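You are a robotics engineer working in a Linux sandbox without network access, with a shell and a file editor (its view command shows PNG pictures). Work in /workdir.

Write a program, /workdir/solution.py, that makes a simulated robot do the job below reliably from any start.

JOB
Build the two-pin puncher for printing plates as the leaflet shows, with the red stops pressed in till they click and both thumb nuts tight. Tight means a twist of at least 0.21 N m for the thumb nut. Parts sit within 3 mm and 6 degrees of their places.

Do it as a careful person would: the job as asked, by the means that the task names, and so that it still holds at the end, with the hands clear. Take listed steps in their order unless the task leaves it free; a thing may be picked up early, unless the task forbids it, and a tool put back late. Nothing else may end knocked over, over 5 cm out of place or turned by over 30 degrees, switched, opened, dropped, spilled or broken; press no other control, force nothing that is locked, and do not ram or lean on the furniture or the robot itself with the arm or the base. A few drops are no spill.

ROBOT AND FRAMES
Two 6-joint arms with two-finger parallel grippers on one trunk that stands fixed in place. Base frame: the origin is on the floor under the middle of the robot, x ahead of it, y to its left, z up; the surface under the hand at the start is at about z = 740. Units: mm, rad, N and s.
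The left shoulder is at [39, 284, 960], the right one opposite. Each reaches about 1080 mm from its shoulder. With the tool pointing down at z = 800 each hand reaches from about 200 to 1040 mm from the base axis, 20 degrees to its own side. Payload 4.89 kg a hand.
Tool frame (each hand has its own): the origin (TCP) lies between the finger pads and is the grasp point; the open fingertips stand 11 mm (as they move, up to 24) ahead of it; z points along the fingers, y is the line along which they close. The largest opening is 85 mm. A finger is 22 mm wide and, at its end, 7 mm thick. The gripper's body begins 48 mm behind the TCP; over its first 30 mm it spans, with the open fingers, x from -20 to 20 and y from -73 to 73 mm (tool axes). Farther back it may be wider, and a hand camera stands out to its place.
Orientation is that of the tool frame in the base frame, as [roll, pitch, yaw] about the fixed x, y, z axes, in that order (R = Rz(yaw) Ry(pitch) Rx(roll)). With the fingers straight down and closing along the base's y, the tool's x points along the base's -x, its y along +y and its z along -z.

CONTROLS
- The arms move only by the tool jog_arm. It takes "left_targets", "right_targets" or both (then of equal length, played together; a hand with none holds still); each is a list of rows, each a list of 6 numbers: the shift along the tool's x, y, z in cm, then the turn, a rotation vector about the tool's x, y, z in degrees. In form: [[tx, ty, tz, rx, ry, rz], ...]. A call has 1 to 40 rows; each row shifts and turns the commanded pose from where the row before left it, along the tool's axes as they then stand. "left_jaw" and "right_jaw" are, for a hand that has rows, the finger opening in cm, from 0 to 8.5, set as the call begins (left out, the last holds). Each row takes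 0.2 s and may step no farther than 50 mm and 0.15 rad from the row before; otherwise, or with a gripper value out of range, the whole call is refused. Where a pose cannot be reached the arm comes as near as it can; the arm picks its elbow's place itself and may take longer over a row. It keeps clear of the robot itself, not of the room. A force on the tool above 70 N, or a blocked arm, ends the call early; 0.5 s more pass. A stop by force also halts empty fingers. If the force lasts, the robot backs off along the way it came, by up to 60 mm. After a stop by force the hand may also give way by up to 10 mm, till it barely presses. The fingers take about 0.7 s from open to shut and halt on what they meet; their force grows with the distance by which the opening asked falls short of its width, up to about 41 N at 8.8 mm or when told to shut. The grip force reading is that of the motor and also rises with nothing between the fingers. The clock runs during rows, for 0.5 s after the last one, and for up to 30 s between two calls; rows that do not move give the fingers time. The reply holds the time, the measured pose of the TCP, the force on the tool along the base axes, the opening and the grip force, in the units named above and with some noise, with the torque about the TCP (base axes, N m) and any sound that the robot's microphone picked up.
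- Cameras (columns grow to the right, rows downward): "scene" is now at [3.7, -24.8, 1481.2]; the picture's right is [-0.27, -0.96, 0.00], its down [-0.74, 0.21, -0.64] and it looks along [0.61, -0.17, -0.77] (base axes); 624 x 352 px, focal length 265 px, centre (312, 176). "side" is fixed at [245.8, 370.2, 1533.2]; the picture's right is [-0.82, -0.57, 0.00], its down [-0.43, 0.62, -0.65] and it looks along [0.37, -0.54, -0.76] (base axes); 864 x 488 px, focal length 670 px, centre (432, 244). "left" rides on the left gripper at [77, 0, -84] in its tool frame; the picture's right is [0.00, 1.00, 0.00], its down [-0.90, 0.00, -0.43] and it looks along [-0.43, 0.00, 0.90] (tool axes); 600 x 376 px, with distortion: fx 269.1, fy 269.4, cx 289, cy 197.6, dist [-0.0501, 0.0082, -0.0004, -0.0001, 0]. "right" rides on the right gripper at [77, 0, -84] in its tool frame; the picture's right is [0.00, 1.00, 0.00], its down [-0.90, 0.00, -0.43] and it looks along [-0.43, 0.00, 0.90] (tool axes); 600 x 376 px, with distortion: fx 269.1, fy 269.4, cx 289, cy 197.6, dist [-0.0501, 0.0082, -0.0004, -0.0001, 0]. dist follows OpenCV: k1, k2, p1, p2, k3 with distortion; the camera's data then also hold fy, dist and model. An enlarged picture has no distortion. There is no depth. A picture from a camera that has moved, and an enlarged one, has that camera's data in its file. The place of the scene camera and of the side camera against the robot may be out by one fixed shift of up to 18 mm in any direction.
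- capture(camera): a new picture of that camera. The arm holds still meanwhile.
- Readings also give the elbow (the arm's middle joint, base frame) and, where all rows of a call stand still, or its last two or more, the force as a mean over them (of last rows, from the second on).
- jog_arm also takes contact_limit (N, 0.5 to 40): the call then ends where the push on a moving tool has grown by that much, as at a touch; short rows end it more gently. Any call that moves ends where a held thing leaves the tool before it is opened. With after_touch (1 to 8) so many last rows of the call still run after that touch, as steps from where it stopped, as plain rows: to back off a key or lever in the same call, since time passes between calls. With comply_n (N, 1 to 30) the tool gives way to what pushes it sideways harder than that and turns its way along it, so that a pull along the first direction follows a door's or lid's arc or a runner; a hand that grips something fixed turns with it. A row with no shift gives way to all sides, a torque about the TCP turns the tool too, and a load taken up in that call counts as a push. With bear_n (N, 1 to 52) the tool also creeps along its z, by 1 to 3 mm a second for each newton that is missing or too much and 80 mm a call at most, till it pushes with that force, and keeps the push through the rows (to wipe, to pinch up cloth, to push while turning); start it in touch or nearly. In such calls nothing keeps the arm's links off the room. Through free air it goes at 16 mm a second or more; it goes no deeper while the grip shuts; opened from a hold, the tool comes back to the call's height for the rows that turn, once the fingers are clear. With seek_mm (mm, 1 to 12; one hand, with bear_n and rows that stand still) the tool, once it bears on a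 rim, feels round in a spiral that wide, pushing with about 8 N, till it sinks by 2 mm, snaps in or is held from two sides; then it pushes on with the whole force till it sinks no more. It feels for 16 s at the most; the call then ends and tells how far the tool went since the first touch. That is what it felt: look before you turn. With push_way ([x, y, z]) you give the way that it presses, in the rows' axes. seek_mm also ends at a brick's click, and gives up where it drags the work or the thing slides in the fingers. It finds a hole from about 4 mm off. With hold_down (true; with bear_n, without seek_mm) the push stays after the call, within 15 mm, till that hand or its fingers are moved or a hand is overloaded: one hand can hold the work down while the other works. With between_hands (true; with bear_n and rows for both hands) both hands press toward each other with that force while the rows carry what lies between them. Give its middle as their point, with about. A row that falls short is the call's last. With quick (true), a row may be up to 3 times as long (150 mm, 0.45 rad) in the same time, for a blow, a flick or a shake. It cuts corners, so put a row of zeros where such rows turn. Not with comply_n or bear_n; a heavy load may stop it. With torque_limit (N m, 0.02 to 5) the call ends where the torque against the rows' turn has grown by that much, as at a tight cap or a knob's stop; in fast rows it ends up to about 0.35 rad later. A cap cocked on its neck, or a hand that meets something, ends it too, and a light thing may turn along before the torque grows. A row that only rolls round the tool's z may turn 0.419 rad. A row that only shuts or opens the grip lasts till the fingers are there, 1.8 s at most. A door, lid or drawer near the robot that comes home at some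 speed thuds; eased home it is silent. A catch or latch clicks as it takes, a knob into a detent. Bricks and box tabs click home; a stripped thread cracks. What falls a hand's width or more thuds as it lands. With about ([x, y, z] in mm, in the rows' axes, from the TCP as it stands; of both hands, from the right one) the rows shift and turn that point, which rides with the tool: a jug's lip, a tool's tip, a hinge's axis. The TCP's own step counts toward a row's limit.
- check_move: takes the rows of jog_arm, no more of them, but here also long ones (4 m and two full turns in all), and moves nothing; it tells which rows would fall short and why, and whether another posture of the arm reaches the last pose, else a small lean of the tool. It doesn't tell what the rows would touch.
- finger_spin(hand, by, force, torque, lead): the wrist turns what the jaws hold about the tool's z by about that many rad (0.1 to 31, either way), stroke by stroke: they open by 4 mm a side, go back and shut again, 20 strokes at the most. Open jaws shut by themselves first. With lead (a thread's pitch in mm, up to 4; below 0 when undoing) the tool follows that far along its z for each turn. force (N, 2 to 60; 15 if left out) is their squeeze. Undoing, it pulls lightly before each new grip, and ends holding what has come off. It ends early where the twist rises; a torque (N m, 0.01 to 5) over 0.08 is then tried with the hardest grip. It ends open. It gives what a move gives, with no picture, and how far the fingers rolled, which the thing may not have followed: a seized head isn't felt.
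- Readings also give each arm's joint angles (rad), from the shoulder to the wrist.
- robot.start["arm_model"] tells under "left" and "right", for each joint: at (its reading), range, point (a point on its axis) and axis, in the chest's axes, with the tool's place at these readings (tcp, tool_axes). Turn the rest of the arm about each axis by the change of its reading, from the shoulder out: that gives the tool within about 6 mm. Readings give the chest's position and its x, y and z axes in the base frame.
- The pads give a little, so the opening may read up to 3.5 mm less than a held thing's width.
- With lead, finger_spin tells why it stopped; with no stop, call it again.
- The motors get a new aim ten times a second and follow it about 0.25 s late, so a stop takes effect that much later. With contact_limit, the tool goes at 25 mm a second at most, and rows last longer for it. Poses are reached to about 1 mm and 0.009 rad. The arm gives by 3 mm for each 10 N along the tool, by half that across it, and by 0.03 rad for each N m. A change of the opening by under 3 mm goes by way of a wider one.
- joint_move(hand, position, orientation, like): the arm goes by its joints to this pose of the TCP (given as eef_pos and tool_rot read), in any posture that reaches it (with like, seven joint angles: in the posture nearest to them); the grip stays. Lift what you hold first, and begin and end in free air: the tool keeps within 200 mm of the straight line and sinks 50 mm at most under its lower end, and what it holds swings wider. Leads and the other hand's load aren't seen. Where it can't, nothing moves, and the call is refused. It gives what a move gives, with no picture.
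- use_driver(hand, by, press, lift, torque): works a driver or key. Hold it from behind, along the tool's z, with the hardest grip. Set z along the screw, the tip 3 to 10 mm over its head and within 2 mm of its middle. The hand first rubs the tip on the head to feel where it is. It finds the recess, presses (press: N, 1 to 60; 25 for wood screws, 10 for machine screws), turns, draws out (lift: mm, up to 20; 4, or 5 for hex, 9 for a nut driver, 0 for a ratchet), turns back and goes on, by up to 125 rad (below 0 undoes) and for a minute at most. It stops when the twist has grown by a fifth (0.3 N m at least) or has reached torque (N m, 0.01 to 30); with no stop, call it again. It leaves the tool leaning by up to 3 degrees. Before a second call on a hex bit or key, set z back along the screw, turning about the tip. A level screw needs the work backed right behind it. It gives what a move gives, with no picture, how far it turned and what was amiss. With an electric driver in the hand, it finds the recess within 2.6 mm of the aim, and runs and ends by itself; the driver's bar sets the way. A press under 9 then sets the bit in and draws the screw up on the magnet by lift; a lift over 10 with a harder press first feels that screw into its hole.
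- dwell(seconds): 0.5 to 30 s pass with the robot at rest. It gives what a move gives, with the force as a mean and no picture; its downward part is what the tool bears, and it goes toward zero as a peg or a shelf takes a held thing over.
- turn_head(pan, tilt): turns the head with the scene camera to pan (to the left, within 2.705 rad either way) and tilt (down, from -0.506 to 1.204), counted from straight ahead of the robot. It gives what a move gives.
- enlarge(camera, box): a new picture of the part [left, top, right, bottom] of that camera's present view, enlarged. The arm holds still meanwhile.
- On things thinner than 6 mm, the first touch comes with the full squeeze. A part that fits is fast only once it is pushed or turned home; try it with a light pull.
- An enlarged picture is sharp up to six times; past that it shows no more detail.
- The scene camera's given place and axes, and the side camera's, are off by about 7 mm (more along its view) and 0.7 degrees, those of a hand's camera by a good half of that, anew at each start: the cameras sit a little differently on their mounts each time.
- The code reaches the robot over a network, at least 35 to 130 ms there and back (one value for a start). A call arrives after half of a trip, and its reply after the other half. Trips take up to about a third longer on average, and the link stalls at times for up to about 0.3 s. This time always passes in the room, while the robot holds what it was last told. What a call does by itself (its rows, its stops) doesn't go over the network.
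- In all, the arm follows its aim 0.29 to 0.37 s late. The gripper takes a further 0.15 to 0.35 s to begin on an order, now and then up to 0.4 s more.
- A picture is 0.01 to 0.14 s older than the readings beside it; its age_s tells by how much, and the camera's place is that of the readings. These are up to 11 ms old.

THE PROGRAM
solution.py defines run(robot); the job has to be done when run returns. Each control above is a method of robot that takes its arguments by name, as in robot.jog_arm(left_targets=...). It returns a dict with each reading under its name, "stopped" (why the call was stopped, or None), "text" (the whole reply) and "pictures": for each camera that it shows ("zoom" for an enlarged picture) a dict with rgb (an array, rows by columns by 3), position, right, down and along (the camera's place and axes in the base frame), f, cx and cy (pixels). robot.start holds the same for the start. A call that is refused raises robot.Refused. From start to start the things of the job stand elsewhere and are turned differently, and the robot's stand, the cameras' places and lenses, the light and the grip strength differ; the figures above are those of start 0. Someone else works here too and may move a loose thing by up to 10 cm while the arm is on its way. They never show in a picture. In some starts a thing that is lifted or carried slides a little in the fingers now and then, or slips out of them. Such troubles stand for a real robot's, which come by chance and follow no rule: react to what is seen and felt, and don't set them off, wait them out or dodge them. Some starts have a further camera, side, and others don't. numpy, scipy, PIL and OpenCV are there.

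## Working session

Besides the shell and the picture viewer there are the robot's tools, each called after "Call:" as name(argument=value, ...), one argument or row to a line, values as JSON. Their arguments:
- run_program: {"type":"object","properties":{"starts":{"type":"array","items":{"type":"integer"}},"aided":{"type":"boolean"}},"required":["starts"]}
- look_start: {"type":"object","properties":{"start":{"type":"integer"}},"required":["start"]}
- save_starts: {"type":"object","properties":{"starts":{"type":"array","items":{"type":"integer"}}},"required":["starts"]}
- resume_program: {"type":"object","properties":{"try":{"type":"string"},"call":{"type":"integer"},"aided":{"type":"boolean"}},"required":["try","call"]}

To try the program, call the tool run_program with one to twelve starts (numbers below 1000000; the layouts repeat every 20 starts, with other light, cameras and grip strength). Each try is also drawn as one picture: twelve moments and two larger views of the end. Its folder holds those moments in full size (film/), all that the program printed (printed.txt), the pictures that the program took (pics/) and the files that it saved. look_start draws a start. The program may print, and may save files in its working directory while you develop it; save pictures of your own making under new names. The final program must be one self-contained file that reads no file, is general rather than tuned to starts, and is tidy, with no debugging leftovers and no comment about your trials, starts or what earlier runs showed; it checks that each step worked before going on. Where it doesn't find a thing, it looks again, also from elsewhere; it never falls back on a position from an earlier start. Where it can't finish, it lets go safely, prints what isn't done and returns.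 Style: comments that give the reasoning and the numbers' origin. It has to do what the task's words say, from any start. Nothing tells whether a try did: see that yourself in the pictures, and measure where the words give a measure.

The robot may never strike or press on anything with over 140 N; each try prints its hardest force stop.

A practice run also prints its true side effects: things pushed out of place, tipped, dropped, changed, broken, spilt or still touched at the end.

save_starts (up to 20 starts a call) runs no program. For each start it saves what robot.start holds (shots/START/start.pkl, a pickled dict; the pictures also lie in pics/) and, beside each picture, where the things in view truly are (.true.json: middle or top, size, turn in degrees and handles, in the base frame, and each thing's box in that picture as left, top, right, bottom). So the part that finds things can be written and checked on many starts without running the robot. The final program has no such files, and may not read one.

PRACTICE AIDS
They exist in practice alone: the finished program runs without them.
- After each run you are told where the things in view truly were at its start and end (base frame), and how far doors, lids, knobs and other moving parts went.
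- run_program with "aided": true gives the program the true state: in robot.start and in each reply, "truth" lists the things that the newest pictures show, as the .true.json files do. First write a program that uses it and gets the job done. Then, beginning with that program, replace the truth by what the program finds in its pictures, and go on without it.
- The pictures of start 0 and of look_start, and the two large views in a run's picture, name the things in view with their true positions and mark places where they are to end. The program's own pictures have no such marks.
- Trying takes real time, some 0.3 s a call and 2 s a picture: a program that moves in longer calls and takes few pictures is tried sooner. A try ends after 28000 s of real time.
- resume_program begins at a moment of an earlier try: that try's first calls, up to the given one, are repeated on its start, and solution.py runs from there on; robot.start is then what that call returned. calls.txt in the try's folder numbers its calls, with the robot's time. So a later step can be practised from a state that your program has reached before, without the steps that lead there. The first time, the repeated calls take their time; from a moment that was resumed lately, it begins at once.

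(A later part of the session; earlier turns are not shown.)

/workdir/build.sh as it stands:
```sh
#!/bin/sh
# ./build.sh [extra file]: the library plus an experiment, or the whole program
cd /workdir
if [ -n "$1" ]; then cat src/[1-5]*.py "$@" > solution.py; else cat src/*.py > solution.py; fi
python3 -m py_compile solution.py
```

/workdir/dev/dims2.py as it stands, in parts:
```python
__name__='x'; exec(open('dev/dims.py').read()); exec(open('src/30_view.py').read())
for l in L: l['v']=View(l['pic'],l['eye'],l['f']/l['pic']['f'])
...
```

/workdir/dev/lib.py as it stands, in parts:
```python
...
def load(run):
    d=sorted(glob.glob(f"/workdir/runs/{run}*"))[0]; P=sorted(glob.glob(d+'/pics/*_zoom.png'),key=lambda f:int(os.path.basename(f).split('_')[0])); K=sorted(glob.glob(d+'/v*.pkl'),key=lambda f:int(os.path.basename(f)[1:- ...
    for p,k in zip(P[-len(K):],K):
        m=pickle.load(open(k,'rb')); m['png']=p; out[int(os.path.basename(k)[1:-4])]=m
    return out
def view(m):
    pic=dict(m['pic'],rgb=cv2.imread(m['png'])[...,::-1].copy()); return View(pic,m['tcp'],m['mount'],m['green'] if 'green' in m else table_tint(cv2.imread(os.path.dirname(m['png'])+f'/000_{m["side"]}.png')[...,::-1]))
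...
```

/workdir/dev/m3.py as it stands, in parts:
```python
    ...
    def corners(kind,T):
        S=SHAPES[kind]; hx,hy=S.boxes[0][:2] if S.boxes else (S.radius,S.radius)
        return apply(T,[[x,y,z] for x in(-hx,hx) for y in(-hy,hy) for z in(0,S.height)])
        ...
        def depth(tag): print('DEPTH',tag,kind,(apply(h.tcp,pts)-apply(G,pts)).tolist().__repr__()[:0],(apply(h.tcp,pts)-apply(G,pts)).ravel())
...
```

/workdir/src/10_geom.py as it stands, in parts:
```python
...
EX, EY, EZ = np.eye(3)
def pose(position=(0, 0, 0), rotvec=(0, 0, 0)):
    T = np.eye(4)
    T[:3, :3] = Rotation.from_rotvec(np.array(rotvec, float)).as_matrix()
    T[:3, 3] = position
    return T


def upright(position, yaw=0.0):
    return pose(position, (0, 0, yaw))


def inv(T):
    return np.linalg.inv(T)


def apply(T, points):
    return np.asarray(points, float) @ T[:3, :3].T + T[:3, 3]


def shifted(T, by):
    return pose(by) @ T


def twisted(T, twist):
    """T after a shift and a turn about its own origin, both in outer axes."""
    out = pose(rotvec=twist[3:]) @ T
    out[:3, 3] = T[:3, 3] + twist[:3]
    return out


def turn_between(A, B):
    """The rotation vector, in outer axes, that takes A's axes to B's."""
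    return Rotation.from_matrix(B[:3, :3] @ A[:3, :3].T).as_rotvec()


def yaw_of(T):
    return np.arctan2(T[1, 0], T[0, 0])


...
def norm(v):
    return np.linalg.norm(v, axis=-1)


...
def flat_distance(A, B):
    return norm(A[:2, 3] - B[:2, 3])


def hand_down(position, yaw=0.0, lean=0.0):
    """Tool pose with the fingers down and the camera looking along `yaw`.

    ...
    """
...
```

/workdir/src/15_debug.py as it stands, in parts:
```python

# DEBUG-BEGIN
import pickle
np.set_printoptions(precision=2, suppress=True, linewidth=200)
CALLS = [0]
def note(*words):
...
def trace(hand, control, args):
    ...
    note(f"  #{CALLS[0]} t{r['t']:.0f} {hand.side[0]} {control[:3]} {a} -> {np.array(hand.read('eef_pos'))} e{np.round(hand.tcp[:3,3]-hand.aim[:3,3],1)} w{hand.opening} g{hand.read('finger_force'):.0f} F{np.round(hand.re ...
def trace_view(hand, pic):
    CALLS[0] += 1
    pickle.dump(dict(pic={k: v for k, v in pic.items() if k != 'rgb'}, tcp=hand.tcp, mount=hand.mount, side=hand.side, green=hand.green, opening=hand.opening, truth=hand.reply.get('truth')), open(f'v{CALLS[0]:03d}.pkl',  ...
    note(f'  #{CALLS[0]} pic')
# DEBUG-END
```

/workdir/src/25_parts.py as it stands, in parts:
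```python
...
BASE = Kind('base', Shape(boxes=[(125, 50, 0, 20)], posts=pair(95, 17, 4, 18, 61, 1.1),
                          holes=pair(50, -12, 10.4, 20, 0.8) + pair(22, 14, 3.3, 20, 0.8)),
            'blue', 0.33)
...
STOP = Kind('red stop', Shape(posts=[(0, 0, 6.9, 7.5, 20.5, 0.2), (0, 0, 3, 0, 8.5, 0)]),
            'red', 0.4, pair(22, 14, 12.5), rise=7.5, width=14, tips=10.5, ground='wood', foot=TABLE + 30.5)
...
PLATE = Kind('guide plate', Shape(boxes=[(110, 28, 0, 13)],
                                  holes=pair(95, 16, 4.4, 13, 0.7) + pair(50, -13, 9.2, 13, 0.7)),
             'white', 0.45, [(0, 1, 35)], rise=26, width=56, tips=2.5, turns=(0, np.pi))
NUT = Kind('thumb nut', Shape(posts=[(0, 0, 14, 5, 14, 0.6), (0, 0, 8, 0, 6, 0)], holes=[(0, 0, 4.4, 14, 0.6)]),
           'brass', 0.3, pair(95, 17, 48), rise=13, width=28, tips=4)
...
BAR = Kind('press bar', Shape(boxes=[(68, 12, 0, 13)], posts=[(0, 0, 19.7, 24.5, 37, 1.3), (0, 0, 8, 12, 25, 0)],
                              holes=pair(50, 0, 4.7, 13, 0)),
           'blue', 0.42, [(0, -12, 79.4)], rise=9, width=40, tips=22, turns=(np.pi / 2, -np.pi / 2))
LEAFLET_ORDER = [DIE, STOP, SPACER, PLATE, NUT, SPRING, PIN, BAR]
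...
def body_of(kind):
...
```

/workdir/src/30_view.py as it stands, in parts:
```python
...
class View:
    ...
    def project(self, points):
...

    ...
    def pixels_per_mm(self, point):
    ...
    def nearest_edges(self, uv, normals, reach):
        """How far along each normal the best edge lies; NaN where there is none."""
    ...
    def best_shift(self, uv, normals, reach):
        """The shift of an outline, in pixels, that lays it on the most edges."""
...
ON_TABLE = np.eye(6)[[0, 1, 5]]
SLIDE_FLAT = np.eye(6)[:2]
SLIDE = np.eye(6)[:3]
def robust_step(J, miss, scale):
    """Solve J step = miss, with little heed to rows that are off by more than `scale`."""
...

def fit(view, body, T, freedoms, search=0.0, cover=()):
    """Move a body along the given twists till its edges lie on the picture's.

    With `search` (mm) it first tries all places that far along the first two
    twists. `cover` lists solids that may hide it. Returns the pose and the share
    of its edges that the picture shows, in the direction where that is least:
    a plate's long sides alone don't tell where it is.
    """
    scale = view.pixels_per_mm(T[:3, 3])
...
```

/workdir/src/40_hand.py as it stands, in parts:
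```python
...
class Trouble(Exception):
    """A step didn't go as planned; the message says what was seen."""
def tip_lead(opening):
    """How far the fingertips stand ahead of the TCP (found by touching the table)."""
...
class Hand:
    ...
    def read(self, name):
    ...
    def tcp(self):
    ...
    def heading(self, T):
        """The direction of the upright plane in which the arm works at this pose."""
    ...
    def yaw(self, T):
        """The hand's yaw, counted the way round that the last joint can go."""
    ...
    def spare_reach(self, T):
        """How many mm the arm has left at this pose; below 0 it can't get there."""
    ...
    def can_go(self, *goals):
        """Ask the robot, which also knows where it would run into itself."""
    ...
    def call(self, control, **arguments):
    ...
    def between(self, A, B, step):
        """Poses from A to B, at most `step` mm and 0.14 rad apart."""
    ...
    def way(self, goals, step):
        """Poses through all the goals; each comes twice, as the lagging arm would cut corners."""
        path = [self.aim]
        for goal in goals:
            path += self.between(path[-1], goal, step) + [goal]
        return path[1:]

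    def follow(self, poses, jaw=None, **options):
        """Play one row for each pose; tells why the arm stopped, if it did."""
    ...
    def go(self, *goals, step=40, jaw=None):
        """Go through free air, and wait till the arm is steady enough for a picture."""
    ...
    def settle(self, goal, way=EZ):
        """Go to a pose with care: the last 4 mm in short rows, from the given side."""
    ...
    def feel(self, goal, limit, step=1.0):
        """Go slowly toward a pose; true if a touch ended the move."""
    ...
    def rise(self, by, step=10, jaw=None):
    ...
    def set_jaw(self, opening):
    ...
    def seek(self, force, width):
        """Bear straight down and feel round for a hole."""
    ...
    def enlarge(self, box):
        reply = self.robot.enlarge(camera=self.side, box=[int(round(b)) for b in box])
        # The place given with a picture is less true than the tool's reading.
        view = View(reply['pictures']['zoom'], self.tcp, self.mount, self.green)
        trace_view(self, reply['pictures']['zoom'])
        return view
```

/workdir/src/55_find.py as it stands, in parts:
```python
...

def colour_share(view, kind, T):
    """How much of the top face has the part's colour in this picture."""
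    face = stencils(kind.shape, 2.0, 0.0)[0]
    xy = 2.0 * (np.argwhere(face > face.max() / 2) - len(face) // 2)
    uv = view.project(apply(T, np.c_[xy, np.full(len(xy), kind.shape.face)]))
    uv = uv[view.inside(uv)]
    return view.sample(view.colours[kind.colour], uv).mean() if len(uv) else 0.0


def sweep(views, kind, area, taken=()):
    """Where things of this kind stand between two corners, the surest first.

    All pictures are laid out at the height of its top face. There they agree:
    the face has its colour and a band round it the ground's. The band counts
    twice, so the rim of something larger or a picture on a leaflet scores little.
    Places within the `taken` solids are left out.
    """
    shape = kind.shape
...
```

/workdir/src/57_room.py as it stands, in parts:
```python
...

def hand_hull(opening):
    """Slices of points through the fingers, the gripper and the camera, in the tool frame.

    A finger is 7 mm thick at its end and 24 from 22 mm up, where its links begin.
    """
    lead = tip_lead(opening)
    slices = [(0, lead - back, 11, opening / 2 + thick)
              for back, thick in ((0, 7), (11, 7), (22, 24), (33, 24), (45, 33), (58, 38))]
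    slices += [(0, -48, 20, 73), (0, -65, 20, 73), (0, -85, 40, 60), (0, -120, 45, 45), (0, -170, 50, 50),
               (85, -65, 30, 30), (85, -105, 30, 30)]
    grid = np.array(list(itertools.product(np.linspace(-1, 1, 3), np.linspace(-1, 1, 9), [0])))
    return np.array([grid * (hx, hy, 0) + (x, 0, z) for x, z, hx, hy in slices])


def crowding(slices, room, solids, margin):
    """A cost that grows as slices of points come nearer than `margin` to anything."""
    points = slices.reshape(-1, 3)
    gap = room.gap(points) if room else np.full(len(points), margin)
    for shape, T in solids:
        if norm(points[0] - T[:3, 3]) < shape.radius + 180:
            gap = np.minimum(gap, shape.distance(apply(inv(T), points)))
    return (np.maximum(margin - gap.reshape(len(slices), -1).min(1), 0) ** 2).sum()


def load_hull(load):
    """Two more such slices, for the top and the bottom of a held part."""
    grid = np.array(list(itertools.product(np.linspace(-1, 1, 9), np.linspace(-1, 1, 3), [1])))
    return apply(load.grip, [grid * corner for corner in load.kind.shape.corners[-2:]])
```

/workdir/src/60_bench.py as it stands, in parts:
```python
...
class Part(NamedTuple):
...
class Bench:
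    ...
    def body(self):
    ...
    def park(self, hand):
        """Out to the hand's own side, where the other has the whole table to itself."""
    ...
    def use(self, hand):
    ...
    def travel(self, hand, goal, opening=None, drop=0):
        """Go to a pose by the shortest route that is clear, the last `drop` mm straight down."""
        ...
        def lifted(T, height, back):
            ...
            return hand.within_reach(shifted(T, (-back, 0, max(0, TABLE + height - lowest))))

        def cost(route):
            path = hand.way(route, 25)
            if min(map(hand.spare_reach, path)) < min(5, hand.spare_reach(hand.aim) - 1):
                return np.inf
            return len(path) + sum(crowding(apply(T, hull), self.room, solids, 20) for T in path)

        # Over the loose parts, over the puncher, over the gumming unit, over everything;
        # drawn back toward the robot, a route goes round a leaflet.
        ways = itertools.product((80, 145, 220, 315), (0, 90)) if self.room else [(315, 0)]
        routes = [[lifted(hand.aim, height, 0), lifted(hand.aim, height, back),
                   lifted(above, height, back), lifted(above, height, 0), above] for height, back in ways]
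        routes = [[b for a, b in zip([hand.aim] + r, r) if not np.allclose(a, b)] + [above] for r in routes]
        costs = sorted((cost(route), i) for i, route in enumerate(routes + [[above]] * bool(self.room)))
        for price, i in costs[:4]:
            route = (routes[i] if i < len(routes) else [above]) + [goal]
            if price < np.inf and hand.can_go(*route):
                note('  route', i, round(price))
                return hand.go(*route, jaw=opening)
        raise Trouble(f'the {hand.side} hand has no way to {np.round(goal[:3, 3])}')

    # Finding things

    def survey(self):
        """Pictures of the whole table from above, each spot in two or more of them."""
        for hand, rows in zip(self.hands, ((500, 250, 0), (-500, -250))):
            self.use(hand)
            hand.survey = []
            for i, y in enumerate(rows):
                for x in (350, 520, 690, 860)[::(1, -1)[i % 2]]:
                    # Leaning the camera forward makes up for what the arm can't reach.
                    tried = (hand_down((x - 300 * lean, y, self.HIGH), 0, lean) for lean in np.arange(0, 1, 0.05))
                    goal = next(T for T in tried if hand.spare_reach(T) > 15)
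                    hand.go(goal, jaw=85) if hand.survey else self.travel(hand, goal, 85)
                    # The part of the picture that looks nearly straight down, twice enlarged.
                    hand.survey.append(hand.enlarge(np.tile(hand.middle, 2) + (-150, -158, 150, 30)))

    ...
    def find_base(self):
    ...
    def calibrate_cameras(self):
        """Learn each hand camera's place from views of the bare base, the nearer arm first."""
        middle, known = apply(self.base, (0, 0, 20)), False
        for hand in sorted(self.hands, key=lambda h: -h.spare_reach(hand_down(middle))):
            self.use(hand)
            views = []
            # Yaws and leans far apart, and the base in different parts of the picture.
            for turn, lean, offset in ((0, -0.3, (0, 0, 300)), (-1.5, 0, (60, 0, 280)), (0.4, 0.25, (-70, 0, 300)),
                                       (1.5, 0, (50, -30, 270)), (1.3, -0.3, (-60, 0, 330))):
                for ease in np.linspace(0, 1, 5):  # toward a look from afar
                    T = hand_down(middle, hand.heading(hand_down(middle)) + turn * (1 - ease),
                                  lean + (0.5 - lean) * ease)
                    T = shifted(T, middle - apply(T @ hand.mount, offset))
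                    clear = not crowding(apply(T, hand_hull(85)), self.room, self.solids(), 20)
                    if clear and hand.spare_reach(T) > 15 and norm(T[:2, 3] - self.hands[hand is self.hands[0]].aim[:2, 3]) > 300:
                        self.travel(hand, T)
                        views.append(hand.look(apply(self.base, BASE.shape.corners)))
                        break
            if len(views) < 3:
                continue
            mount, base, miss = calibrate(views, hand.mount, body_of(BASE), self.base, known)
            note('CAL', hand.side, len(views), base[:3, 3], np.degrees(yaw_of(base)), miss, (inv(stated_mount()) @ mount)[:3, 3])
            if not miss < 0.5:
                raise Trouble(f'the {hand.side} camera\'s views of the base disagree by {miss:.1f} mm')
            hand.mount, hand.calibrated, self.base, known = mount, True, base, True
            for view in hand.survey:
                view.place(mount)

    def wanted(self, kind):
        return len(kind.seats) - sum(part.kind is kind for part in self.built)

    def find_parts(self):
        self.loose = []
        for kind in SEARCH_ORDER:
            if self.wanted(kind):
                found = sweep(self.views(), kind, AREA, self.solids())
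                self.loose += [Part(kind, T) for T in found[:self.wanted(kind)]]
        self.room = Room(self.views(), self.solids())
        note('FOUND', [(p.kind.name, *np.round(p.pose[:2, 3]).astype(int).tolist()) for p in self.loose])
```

```bash
cd /workdir && python3 - <<'E'
p='src/30_view.py'; s=open(p).read()
i=s.index('def fit(')
s=s[:i]+'''def fit_edges(view, edges, T, freedoms, search, widest):
    """Move a thing along the given twists till its `edges(T)` lie on the picture's.

    With `search` (mm) it first tries all places that far along the first two
    twists. Returns the pose and the share of the edges that the picture shows,
    in the direction where that is least: a plate's long sides alone don't tell
    where it is.
    """
    scale = view.pixels_per_mm(T[:3, 3])
    points, uv, normals = edges(T)
    if search and len(points) >= 12:
        shift, _ = view.best_shift(uv, normals, search * scale)
        mid = points.mean(0)
        J = view.project(mid + freedoms[:2, :3]) - view.project(mid)
        T = shifted(T, np.linalg.solve(J.T, shift) @ freedoms[:2, :3])
    # The last reach is under a chamfer's width, so that its two edges aren't mixed up.
    for reach in [r for r in (5.0, 3.0, 2.0, 1.4, 1.0, 0.6, 0.4, 0.3) if r <= widest]:
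        points, uv, normals = edges(T)
        miss = view.nearest_edges(uv, normals, max(1.5, reach * scale)) / scale if len(points) else np.zeros(0)
        seen = np.isfinite(miss)
        if seen.sum() < 12:
            return T, 0.0
        moved = [view.project(points + 1e-3 * (t[:3] + np.cross(t[3:], points - T[:3, 3]))) for t in freedoms]
        J = ((np.array(moved) - view.project(points)) * normals).sum(-1).T * 1e3 / scale
        T = twisted(T, robust_step(J[seen], miss[seen], reach / 3) @ freedoms)
    shown, wanted = normals[seen].T @ normals[seen], normals.T @ normals + np.eye(2)
    return T, np.linalg.eigvals(np.linalg.solve(wanted, shown)).real.min()


def fit(view, body, T, freedoms, search=0.0, cover=()):
    """Fit a body that the `cover` solids may hide; a long one may be turned by 2 degrees."""
    return fit_edges(view, lambda S: view.edges(body, S, cover), T, freedoms, search, 5 if body[0][0].boxes else 2)

'''
open(p,'w').write(s)
p='src/55_find.py'; s=open(p).read()
i=s.index('def colour_share'); j=s.index('def sweep(')
open(p,'w').write(s[:i]+s[j:])
E
cat > src/58_load.py <<'E'

class Load:
    """A held part, with its pose in the tool frame and its edges as first seen there."""

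    def __init__(self, kind, view, T):
        self.kind, self.origin, self.grip = kind, T, inv(view.tcp) @ T
        points, uv, normals = view.edges(body_of(kind), T)
        scale = view.pixels_per_mm(T[:3, 3])
        offsets = view.nearest_edges(uv, normals, 0.5 * scale) / scale
        seen = np.isfinite(offsets)
        self.points, self.normals = apply(inv(T), points[seen]), normals[seen]
        self.offsets = self.normals * offsets[seen, None]

    def follow(self, view):
        """Allow for a slide in the fingers; returns how far the part moved in the picture.

        The camera rides with the part, so its edges keep their pixels unless it
        slid. Depth is uncertain by half a mm, so a change in depth alone is ignored.
        """
        def edges(T):
            points = apply(T, self.points)
            return points, view.project(points) + scale * self.offsets, self.normals

        before, axes = view.tcp @ self.grip, view.tcp[:3, :3].T
        scale = view.pixels_per_mm(before[:3, 3])
        # Between flat pads a part can tip only round the line of their closing; a knob can also turn.
        tipping = axes[1:3 if self.kind is BAR else 2]
        freedoms = np.vstack([np.c_[axes, 0 * axes], np.c_[0 * tipping, tipping]])
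        T, share = max((fit_edges(view, edges, before, freedoms, search, widest)
                        for search, widest in ((0, 0.6), (7, 2), (7, 5))), key=lambda found: round(found[1], 1))
        moved = np.percentile(norm(edges(T)[1] - edges(before)[1]), 80) / scale
        note('INHAND', (inv(view.tcp) @ T - self.grip)[:3, 3], np.degrees(turn_between(self.grip, inv(view.tcp) @ T))[1:], 'px', round(moved, 2), round(share, 2))
        if share > 0.45 and moved > 0.4:
            self.grip = inv(view.tcp) @ T
        return moved

E
cat > dev/s8.py <<'E'
exec(open('/workdir/dev/lib.py').read())
import re
note=lambda *a: print(*a)
KN={k.name:k for k in LEAFLET_ORDER}
for d in sorted(glob.glob('/workdir/runs/017*')):
    M=load(d.split('/')[-1]); L=open(d+'/trace.txt').read().split('\n'); ld=None
    for i,l in enumerate(L):
        if l.startswith('====='): m=re.match(r'===== (.*?) (left|right) cost (\S+) lean (\S+)',l); kind=KN[m[1]]; lean=float(m[4])
        if l.startswith('GRIP'):
            v=view(M[int(L[i-1].split()[0][1:])]); g=np.array(re.findall(r'\[(.*?)\]',l)[1].split(),float)
            T=upright(apply(v.tcp,g),np.arctan2(v.tcp[1,1],v.tcp[0,1])-np.pi/2+(np.pi/2 if kind is BAR else 0))
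            T=max((fit(v,body_of(kind),T@upright((0,0,0),a),ON_TABLE if kind.shape.boxes else SLIDE_FLAT,2) for a in (0,np.pi)),key=lambda f:f[1])[0]
            ld=Load(kind,v,T)
        if l.startswith('INHAND'):
            v=view(M[int(L[i-1].split()[0][1:])]); print(d[-2:],kind.name[-6:],lean,end=' '); ld.follow(v)
E
python3 dev/s8.py | sed 's/INHAND//; s/  */ /g' | paste - - | column -t -s$'\t'
```

```text
bash: column: command not found
```

```bash
cd /workdir && python3 dev/s8.py | sed 's/INHAND//; s/  */ /g' | paste - -
```

```text
t0 die 0.0 [-0.06 -0.02 0.08] [ 0.03 -0. ] px 0.03 0.95	t0 die 8.0 [-0.1 0. 0.12] [-0.08 -0. ] px 0.03 0.94
t0 d stop 0.0 [-0.08 0.02 0.2 ] [0.37 0. ] px 0.08 0.94	t0 d stop 24.0 [-0.18 0.03 0.29] [0.39 0. ] px 0.07 0.91
t0 spacer 16.0 [ 0.14 -0. -0.15] [ 0.14 -0. ] px 0.02 0.88	t0 spacer 16.0 [ 0.02 0.01 -0.02] [0.03 0. ] px 0.01 0.92
t0 plate 0.0 [-0. -0.03 0.13] [-0.01 -0. ] px 0.1 0.86	t0 mb nut 24.0 [ 0.03 -0. -0.03] [0.05 0. ] px 0.01 0.94
t0 mb nut 16.0 [-0.16 0.02 0.24] [ 0.07 -0. ] px 0.05 0.95	t0 spring 0.0 [ 0.09 -0.02 -0.11] [ 0.02 -0. ] px 0.03 0.93
t0 spring 0.0 [ 0.14 0. -0.2 ] [-0. -0.] px 0.03 0.93	t0 pin 0.0 [-0.15 -0.02 0.25] [0.03 0. ] px 0.04 0.81
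t0 pin 0.0 [-0.08 0. -0.03] [-0.11 0. ] px 0.04 0.93	t0 ss bar 0.0 [-0.03 -0. 0.03] [-0.04 0.01] px 0.02 0.91
10 die 0.0 [-0.02 -0.01 0.04] [ 0.02 -0. ] px 0.02 0.92	10 die 0.0 [-0.15 -0. 0.14] [-0.07 -0. ] px 0.04 0.92
10 d stop 24.0 [ 0.55 -0.02 -0.23] [2.07 0. ] px 0.21 0.92	10 d stop 24.0 [ 0.72 0.01 -0.45] [ 2.05 -0. ] px 0.21 0.94
10 spacer 16.0 [-0.11 -0.03 0.19] [0.03 0. ] px 0.04 0.88	13 die 0.0 [-0.14 -0. 0.12] [-0.11 -0. ] px 0.04 0.94
13 die 0.0 [-0.04 0.02 0.09] [-0.01 0. ] px 0.04 0.83	13 d stop 24.0 [ 0.63 -0.01 -0.3 ] [1.9 0. ] px 0.21 0.88
13 d stop 24.0 [1.65 0.18 1.07] [1.42 0. ] px 2.03 0.83	t4 die 0.0 [ 0.09 -0.02 -0.19] [-0.14 -0. ] px 0.04 0.92
t4 die 8.0 [ 0. -0.01 0.02] [-0.03 -0. ] px 0.03 0.98	t4 d stop 24.0 [-0.59 -0.06 0.98] [-0.09 0. ] px 0.18 0.9
t4 d stop 24.0 [-0.39 -0.02 0.66] [-0.47 0. ] px 0.2 0.85	t4 spacer 16.0 [-0.23 -0.02 0.3 ] [-0.08 -0. ] px 0.05 0.94
t4 spacer 16.0 [-0.16 0.02 0.28] [-0.13 -0. ] px 0.07 0.91	t4 plate 0.0 [-0.01 0.02 0.01] [ 0.03 -0. ] px 0.04 0.91
t4 mb nut 24.0 [-0.1 0. 0.14] [-0.04 0. ] px 0.02 0.91	t4 mb nut 24.0 [0.02 0.02 0.06] [-0.06 -0. ] px 0.07 0.94
t4 spring 0.0 [ 0.16 -0.01 -0.22] [-0.03 0. ] px 0.03 0.91	t4 spring 0.0 [ 0.1 0.03 -0.12] [0.06 0. ] px 0.04 0.9
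t4 pin 8.0 [0.19 0.02 0.53] [ 0.72 -0. ] px 0.2 0.85	t4 pin 24.0 [-0.2 0.02 -0.11] [-0.51 0. ] px 0.09 0.81
t4 ss bar 0.0 [-0.09 -0. -0.02] [-0.17 -0.05] px 0.09 0.94	
```

```bash
cd /workdir
python3 - <<'E'
p='src/58_load.py'; s=open(p).read()
i=s.index("        freedoms = np.vstack"); j=s.index("        moved = ")
s=s[:i]+'''        any_way = np.vstack([np.c_[axes, 0 * axes], np.c_[0 * tipping, tipping]])
        downward = np.c_[[EZ, axes[1]], np.zeros((2, 3))]
        # Its weight pulls it down, so that account wins unless another fits clearly better.
        T, share = fit_edges(view, edges, before, downward, 10, 1)
        other, better = fit_edges(view, edges, before, any_way, 7, 3)
        if better > share + 0.08:
            T, share = other, better
'''+s[j:]
open(p,'w').write(s)

p='src/57_room.py'; s=open(p).read()
i=s.index("def hand_hull"); j=s.index("def crowding")
s=s[:i]+'''def hand_hull(opening):
    """Slices of points through the fingers (the first six), gripper and camera, in the tool frame.

    A finger is 7 mm thick at its end and 24 from 22 mm up, where its links begin.
    """
    lead, pad = tip_lead(opening), opening / 2
    slices = [(0, 11, pad, pad + thick, lead - back)
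              for back, thick in ((0, 7), (11, 7), (22, 24), (33, 24), (45, 33), (58, 38))]
    slices += [(0, 20, 8, 73, -48), (0, 20, 8, 73, -65), (0, 40, 8, 60, -85), (0, 45, 8, 45, -120),
               (0, 50, 8, 50, -170), (85, 30, 4, 30, -65), (85, 30, 4, 30, -105)]
    return np.array([[(x + i * hx, side * y, z) for i in (-1, 0, 1) for side in (-1, 1)
                      for y in np.linspace(inner, outer, 4)] for x, hx, inner, outer, z in slices])


'''+s[j:]
s=s.replace("np.linspace(-1, 1, 9), np.linspace(-1, 1, 3), [1]","np.linspace(-1, 1, 8), np.linspace(-1, 1, 3), [1]")
open(p,'w').write(s)

p='src/60_bench.py'; s=open(p).read()
i=s.index("        # Over the loose parts"); j=s.index("    # Finding things")
s=s[:i]+'''        # Over the loose parts, over the puncher, over the gumming unit, over everything;
        # drawn back toward the robot, a route goes round a leaflet.
        ways = itertools.product((45, 80, 145, 220, 315), (0, 90)) if self.room else [(315, 0)]
        routes = [[lifted(hand.aim, height, 0), lifted(hand.aim, height, back),
                   lifted(above, height, back), lifted(above, height, 0), above] for height, back in ways]
        if self.room:
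            routes.append([above])
        for route in sorted(routes, key=cost)[:4]:
            if cost(route) < np.inf and hand.can_go(*route, goal):
                note('  route', round(cost(route)))
                return hand.go(*route, goal, jaw=opening)
        raise Trouble(f'the {hand.side} hand has no way to {np.round(goal[:3, 3])}')

    def vantage(self, hand, point, turn=0.0, lean=0.0, offset=(0, -50, 280)):
        """Go where the camera has the point at `offset` in its own axes; false if it can't.

        What is out of reach or blocked gives way to a leaning look from afar.
        """
        other = self.hands[hand is self.hands[0]]
        for ease in np.linspace(0, 1, 5):
            T = hand_down(point, hand.heading(hand_down(point)) + turn * (1 - ease), lean + (0.5 - lean) * ease)
            T = shifted(T, point - apply(T @ hand.mount, offset))
            if (hand.spare_reach(T) > 15 and flat_distance(T, other.aim) > 300
                    and not crowding(apply(T, hand_hull(85)), self.room, self.solids(), 20)):
                self.travel(hand, T)
                return True
        return False

'''+s[j:]
i=s.index("            views = []\n"); j=s.index("            if len(views) < 3")
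s=s[:i]+'''            # Yaws and leans far apart, and the base in different parts of the picture.
            looks = ((0, -0.3, (0, 0, 300)), (-1.5, 0, (60, 0, 280)), (0.4, 0.25, (-70, 0, 300)),
                     (1.5, 0, (50, -30, 270)), (1.3, -0.3, (-60, 0, 330)))
            views = [hand.look(apply(self.base, BASE.shape.corners))
                     for look in looks if self.vantage(hand, middle, *look)]
'''+s[j:]
s=s.replace('''    def wanted(self''','''    def see_base(self, hand, search, turns=(0,)):
        """The base's pose by one picture, how far that moves a stud, and how well it fits."""
        view = hand.look(apply(self.base, BASE.shape.corners), 8 + search)
        cover = [(hand.load.kind.shape, hand.tcp @ hand.load.grip)] if hand.load else []
        T, share = max((fit(view, self.body(), self.base @ upright((0, 0, 0), turn), ON_TABLE, search, cover)
                        for turn in turns), key=lambda found: found[1])
        moved = norm(apply(T, NUT.seats) - apply(self.base, NUT.seats)).max()
        note('BASE', T[:3, 3] - self.base[:3, 3], 'moved', round(moved, 2), round(share, 2))
        return T, moved, share

    def base_in_place(self, hand):
        """A glance from close by, which may be 2 mm out."""
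        _, moved, share = self.see_base(hand, 5)
        return share > 0.4 and moved < 3

    def find_base_again(self, hand):
        if self.vantage(hand, apply(self.base, (0, 0, 20))):
            # First where it was; then up to 10 cm away and turned.
            for search, turns in ((5, (0,)), (110, np.radians(range(-30, 31, 3))), (5, (0,))):
                T, moved, share = self.see_base(hand, search, turns)
                if share > 0.5 and moved > 1.2:  # less than that is the one picture's own error
                    self.base = T
                if share > 0.5 and search == 5:
                    return
        raise Trouble('the base is not where it was')

    def wanted(self''')
s=s.replace('''        note('FOUND',''','''        note('TRUTH', [(t['name'], t['centre'], t['tilt']) for v in TRUTHS for t in v if t.get('tilt')][-3:]); TRUTHS.clear()
        note('FOUND',''')
open(p,'w').write(s)

p='src/15_debug.py'; s=open(p).read()
s=s.replace("CALLS = [0]","CALLS = [0]; TRUTHS = []")
s=s.replace("def trace_view(hand, pic):\n","def trace_view(hand, reply):\n    pic = reply['pictures']['zoom']; TRUTHS.append(reply.get('truth') or [])\n").replace("truth=hand.reply.get('truth')","truth=reply.get('truth')")
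open(p,'w').write(s)

p='src/40_hand.py'; s=open(p).read()
s=s.replace("trace_view(self, reply['pictures']['zoom'])","trace_view(self, reply)")
s=s.replace('''        for goal in goals:
            path += self.between(path[-1], goal, step) + [goal]
        return path[1:]
''','''        for goal in goals:
            if not np.allclose(goal, path[-1], atol=1e-4):
                path += self.between(path[-1], goal, step) + [goal]
        return path[1:] or path
''')
open(p,'w').write(s)
E
cat > src/70_job.py <<'E'

# ------------------------------------------------------------------ the job

def grip_pose(kind, T, turn, lean):
    """The tool's pose to hold a part at T; leaning, a fingertip's corner reaches lower."""
    tips = T[:3, 3] + (kind.tips + 11 * np.sin(abs(lean))) * EZ
    return hand_down(tips, yaw_of(T) + turn, lean) @ pose(-tip_lead(kind.width) * EZ)


def freedoms_of(kind):
    return ON_TABLE if kind.shape.boxes else SLIDE_FLAT


class Job(Bench):

    # Planning

    def awkwardness(self, hand, kind, T, turn, lean, solids, headroom):
        """What it costs to hold a part so: a tight spot, a twisted wrist, a stretched arm."""
        grip = grip_pose(kind, T, turn, lean)
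        spare = min(hand.spare_reach(grip), hand.spare_reach(shifted(grip, headroom * EZ)))
        if spare < 10:
            return np.inf
        fingers, rest = np.split(apply(grip, hand_hull(kind.width + 14)), [6])
        # The stops' own block would count as being in the fingers' way.
        return (crowding(fingers, None if kind is STOP else self.room, solids, 10)
                + crowding(rest, self.room, solids, 10)
                + 3 * (hand.yaw(grip) - hand.heading(grip)) ** 2 + max(0, 80 - spare) / 6)

    def plans(self, kind, parts, targets):
        """Ways to bring one of the parts to one of the targets, the easiest first."""
        plans = []
        for hand, lean in itertools.product(self.hands, np.radians((0, 8, 16, 24))):
            at_parts = [np.array([self.awkwardness(hand, kind, part.pose, turn, lean, self.solids(part), 75)
                                  for turn in kind.turns]) for part in parts]
            at_targets = [np.array([self.awkwardness(hand, kind, T, turn, lean, self.solids(), kind.rise + 45)
                                    for turn in kind.turns]) for T in targets]
            for (part, taking), (T, setting) in itertools.product(zip(parts, at_parts), zip(targets, at_targets)):
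                costs = taking[:, None] + setting
                if kind is PLATE:  # the only part that doesn't fit turned round
                    costs[0, 1] = costs[1, 0] = np.inf
                a, b = np.unravel_index(costs.argmin(), costs.shape)
                cost = costs[a, b] + 200 * lean + 200 * (not hand.calibrated) + 5 * (hand.aim[2, 3] > self.HIGH - 20)
                if cost < np.inf:
                    plans.append((cost, hand, part, kind.turns[a], lean,
                                  T @ upright((0, 0, 0), kind.turns[b] - kind.turns[a])))
        for cost, hand, part, turn, lean, target in sorted(plans, key=lambda plan: plan[0]):
            self.use(hand)
            ends = [grip_pose(kind, T, turn, lean) for T in (part.pose, target)]
            if hand.can_go(*(shifted(T, up * EZ) for T in ends for up in (50, 0))):
                note(f'===== {kind.name} {hand.side} cost {cost:.0f} lean {np.degrees(lean):.0f} yaws', np.array([hand.yaw(T) - hand.heading(T) for T in ends]), part.pose[:2, 3], 'spare', [round(hand.spare_reach(T)) for T in ends])
                return hand, part, turn, lean, target

    # Taking a part

    def pick(self, hand, part, turn, lean):
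        kind, body = part.kind, body_of(part.kind)
        over = kind.shape.height - kind.tips + 12
        self.travel(hand, shifted(grip_pose(kind, part.pose, turn, lean), over * EZ), kind.width + 14, drop=40)
        view = hand.look(apply(part.pose, kind.shape.corners), 12)
        T, share = fit(view, body, part.pose, freedoms_of(kind), 8)
        note('LOOK', T[:3, 3] - part.pose[:3, 3], round(share, 2))
        if share < 0.45:
            raise Trouble(f'the {kind.name} is not where it was seen')
        grip = grip_pose(kind, T, turn, lean)
        hand.settle(shifted(grip, (over - 8) * EZ))
        if hand.feel(grip, 4, step=2):
            hand.rise(over)
            raise Trouble(f'the fingers met something at the {kind.name}')
        hand.set_jaw(0)
        if not -4 < hand.opening - kind.width < 2:
            width = hand.opening
            hand.set_jaw(kind.width + 14)
            hand.rise(over)
            raise Trouble(f'the fingers shut to {width:.1f} mm on the {kind.name}')
        # While the part still stands, its height is known, and one picture fixes it well.
        view = hand.look(apply(T, kind.shape.corners), 10)
        held, share = fit(view, body, T, freedoms_of(kind), 3)
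        hand.load = Load(kind, view, held)
        note('GRIP', held[:3, 3] - T[:3, 3], hand.load.grip[:3, 3], round(share, 2))
        self.loose = [other for other in self.loose if other is not part]
        hand.rise(12, step=4)

    # Mounting it

    def insert(self, hand, target):
        """Lower the held part into its place; true if it got to the full depth."""
        load, kind = hand.load, hand.load.kind
        load.follow(hand.look(apply(hand.tcp @ load.grip, kind.shape.corners), 10))
        goal = target @ inv(load.grip)

        def seated():
            note('DEPTH', apply(inv(target), apply(hand.tcp @ load.grip, kind.shape.corners[::2]).mean(0)), hand.heard)
            if kind is STOP:
                return 'snap' in hand.heard
            return (hand.tcp @ load.grip)[2, 3] - target[2, 3] < (9 if kind is NUT else 2)

        hand.settle(shifted(goal, (kind.rise + 3) * EZ))
        hand.heard = ''
        hand.feel(shifted(goal, -4 * EZ), 8 if kind is STOP else 4)
        for _ in range(2):
            if seated():
                return True
            hand.seek(10, 3)
        if seated():
            return True
        hand.go(shifted(hand.aim, (goal[2, 3] + kind.rise + 12 - hand.aim[2, 3]) * EZ), step=4)
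        return False

    def release(self, hand):
        kind, hand.load = hand.load.kind, None
        hand.set_jaw(kind.width + 10)
        hand.rise(kind.shape.height - kind.tips + 8, step=5)

    def see_mounted(self, hand, kind, seat, up=0.0):
        T = self.base @ seat
        view = hand.look(apply(T, kind.shape.corners), 12)
        cover = [(part.kind.shape, self.base @ part.pose) for part in self.built if part.pose is not seat]
        found, share = fit(view, body_of(kind), shifted(T, up * EZ), SLIDE, 4, cover)
        note('PLACED', kind.name, (inv(T) @ found)[:3, 3], round(share, 2))
        return (inv(T) @ found)[:3, 3], share

    def mount(self, kind):
        free = [seat for seat in kind.seats if not any(np.allclose(seat, part.pose[:3, 3]) for part in self.built)]
        parts = [part for part in self.loose if part.kind is kind]
        if not parts:
            raise Trouble(f'no loose {kind.name} is to be seen')
        plan = self.plans(kind, parts, [self.base @ pose(seat) for seat in free])
        if not plan:
            raise Trouble(f'no hand reaches the {kind.name} and its place')
        hand, part, turn, lean, target = plan
        seat = inv(self.base) @ target
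        self.pick(hand, part, turn, lean)

        def hover():
            self.travel(hand, shifted(self.base @ seat @ inv(hand.load.grip), (kind.rise + 12) * EZ), drop=30)

        hover()
        for attempt in range(4):
            if attempt or not self.base_in_place(hand):
                self.find_base_again(hand)
                hover()
            if self.insert(hand, self.base @ seat):
                break
        else:
            raise Trouble(f'the {kind.name} does not go in')
        self.release(hand)
        self.built.append(Part(kind, seat))
        if kind is NUT:
            self.tighten(seat)
        self.see_mounted(hand, kind, seat) if kind is not NUT else None

    def tighten(self, seat):
        solids = [s for s in self.solids() if not np.allclose(s[1], self.base @ seat)]

        def cost(way):
            # Each stroke turns the hand 2.6 rad clockwise.
            hand, turn = way
            return sum(self.awkwardness(hand, NUT, self.base @ seat, turn - by, 0, solids, 30)
                       for by in np.linspace(0, 2.7, 6)) + 20 * (hand.aim[2, 3] > self.HIGH - 20)

        hand, turn = min(itertools.product(self.hands, NUT.turns), key=cost)
        note('TIGHTEN', hand.side, round(cost((hand, turn))))
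        self.use(hand)
        grip, height, stopped = grip_pose(NUT, self.base @ seat, turn, 0), 7.3, None
        for _ in range(6):
            self.travel(hand, shifted(grip, 28 * EZ), NUT.width + 10)
            offset, share = self.see_mounted(hand, NUT, seat, height)
            if stopped and offset[2] < 1.5:
                return
            height = np.clip(offset[2], 0, 8)
            hand.settle(shifted(grip, height * EZ))
            stopped = hand.call('finger_spin', hand=hand.side, by=31, force=30, torque=0.3, lead=1.25)
            height = max(0, height - 1.25 * abs(hand.reply['fingers rolled']) / (2 * np.pi))
            hand.aim, hand.doubt = hand.tcp, 1.0
            note('SPIN', (inv(grip) @ hand.tcp)[:3, 3], hand.reply['fingers rolled'], stopped)
            hand.rise(25, step=5)
        raise Trouble('the nut does not tighten')

    def run(self):
        self.survey()
        self.find_base()
        self.calibrate_cameras()
        self.find_parts()
        troubles = 0
        for kind in LEAFLET_ORDER:
            while self.wanted(kind):
                try:
                    self.mount(kind)
                except Trouble as trouble:
                    print(trouble)
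                    note('TROUBLE', trouble)
                    troubles += 1
                    if troubles > 8 or any(hand.load for hand in self.hands) or 'no loose' in str(trouble):
                        return
                    self.survey()
                    self.find_parts()
        for hand in self.hands:
            self.park(hand)


def run(robot):
    Job(robot).run()
E
./build.sh && python3 dev/s8.py | sed 's/INHAND//; s/  */ /g' | awk '$(NF-1)>0.15'
```

```text
10 d stop 24.0 [ 0.57 -0.02 -0.26] [2.09 0. ] px 0.21 0.92
10 d stop 24.0 [ 0.7 0.01 -0.44] [2.02 0. ] px 0.21 0.95
13 d stop 24.0 [ 0.63 -0.01 -0.3 ] [ 1.91 -0. ] px 0.21 0.88
13 d stop 24.0 [0.85 0.14 1.91] [ 0. -0.] px 2.11 0.82
t4 d stop 24.0 [-0.59 -0.05 0.98] [-0.09 0. ] px 0.18 0.9
t4 d stop 24.0 [ 0.06 -0.01 0.14] [-0. 0.] px 0.16 0.85
```

```bash
cd /workdir && wc -l src/*.py && ls
```

```text
   75 src/10_geom.py
   19 src/15_debug.py
   97 src/20_shape.py
   56 src/25_parts.py
  187 src/30_view.py
  222 src/40_hand.py
   45 src/50_calib.py
   59 src/55_find.py
   70 src/57_room.py
   40 src/58_load.py
  166 src/60_bench.py
  203 src/70_job.py
 1239 total
__pycache__
build.sh
dev
ov.py
pics
runs
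shots
solution.py
src
start0
```

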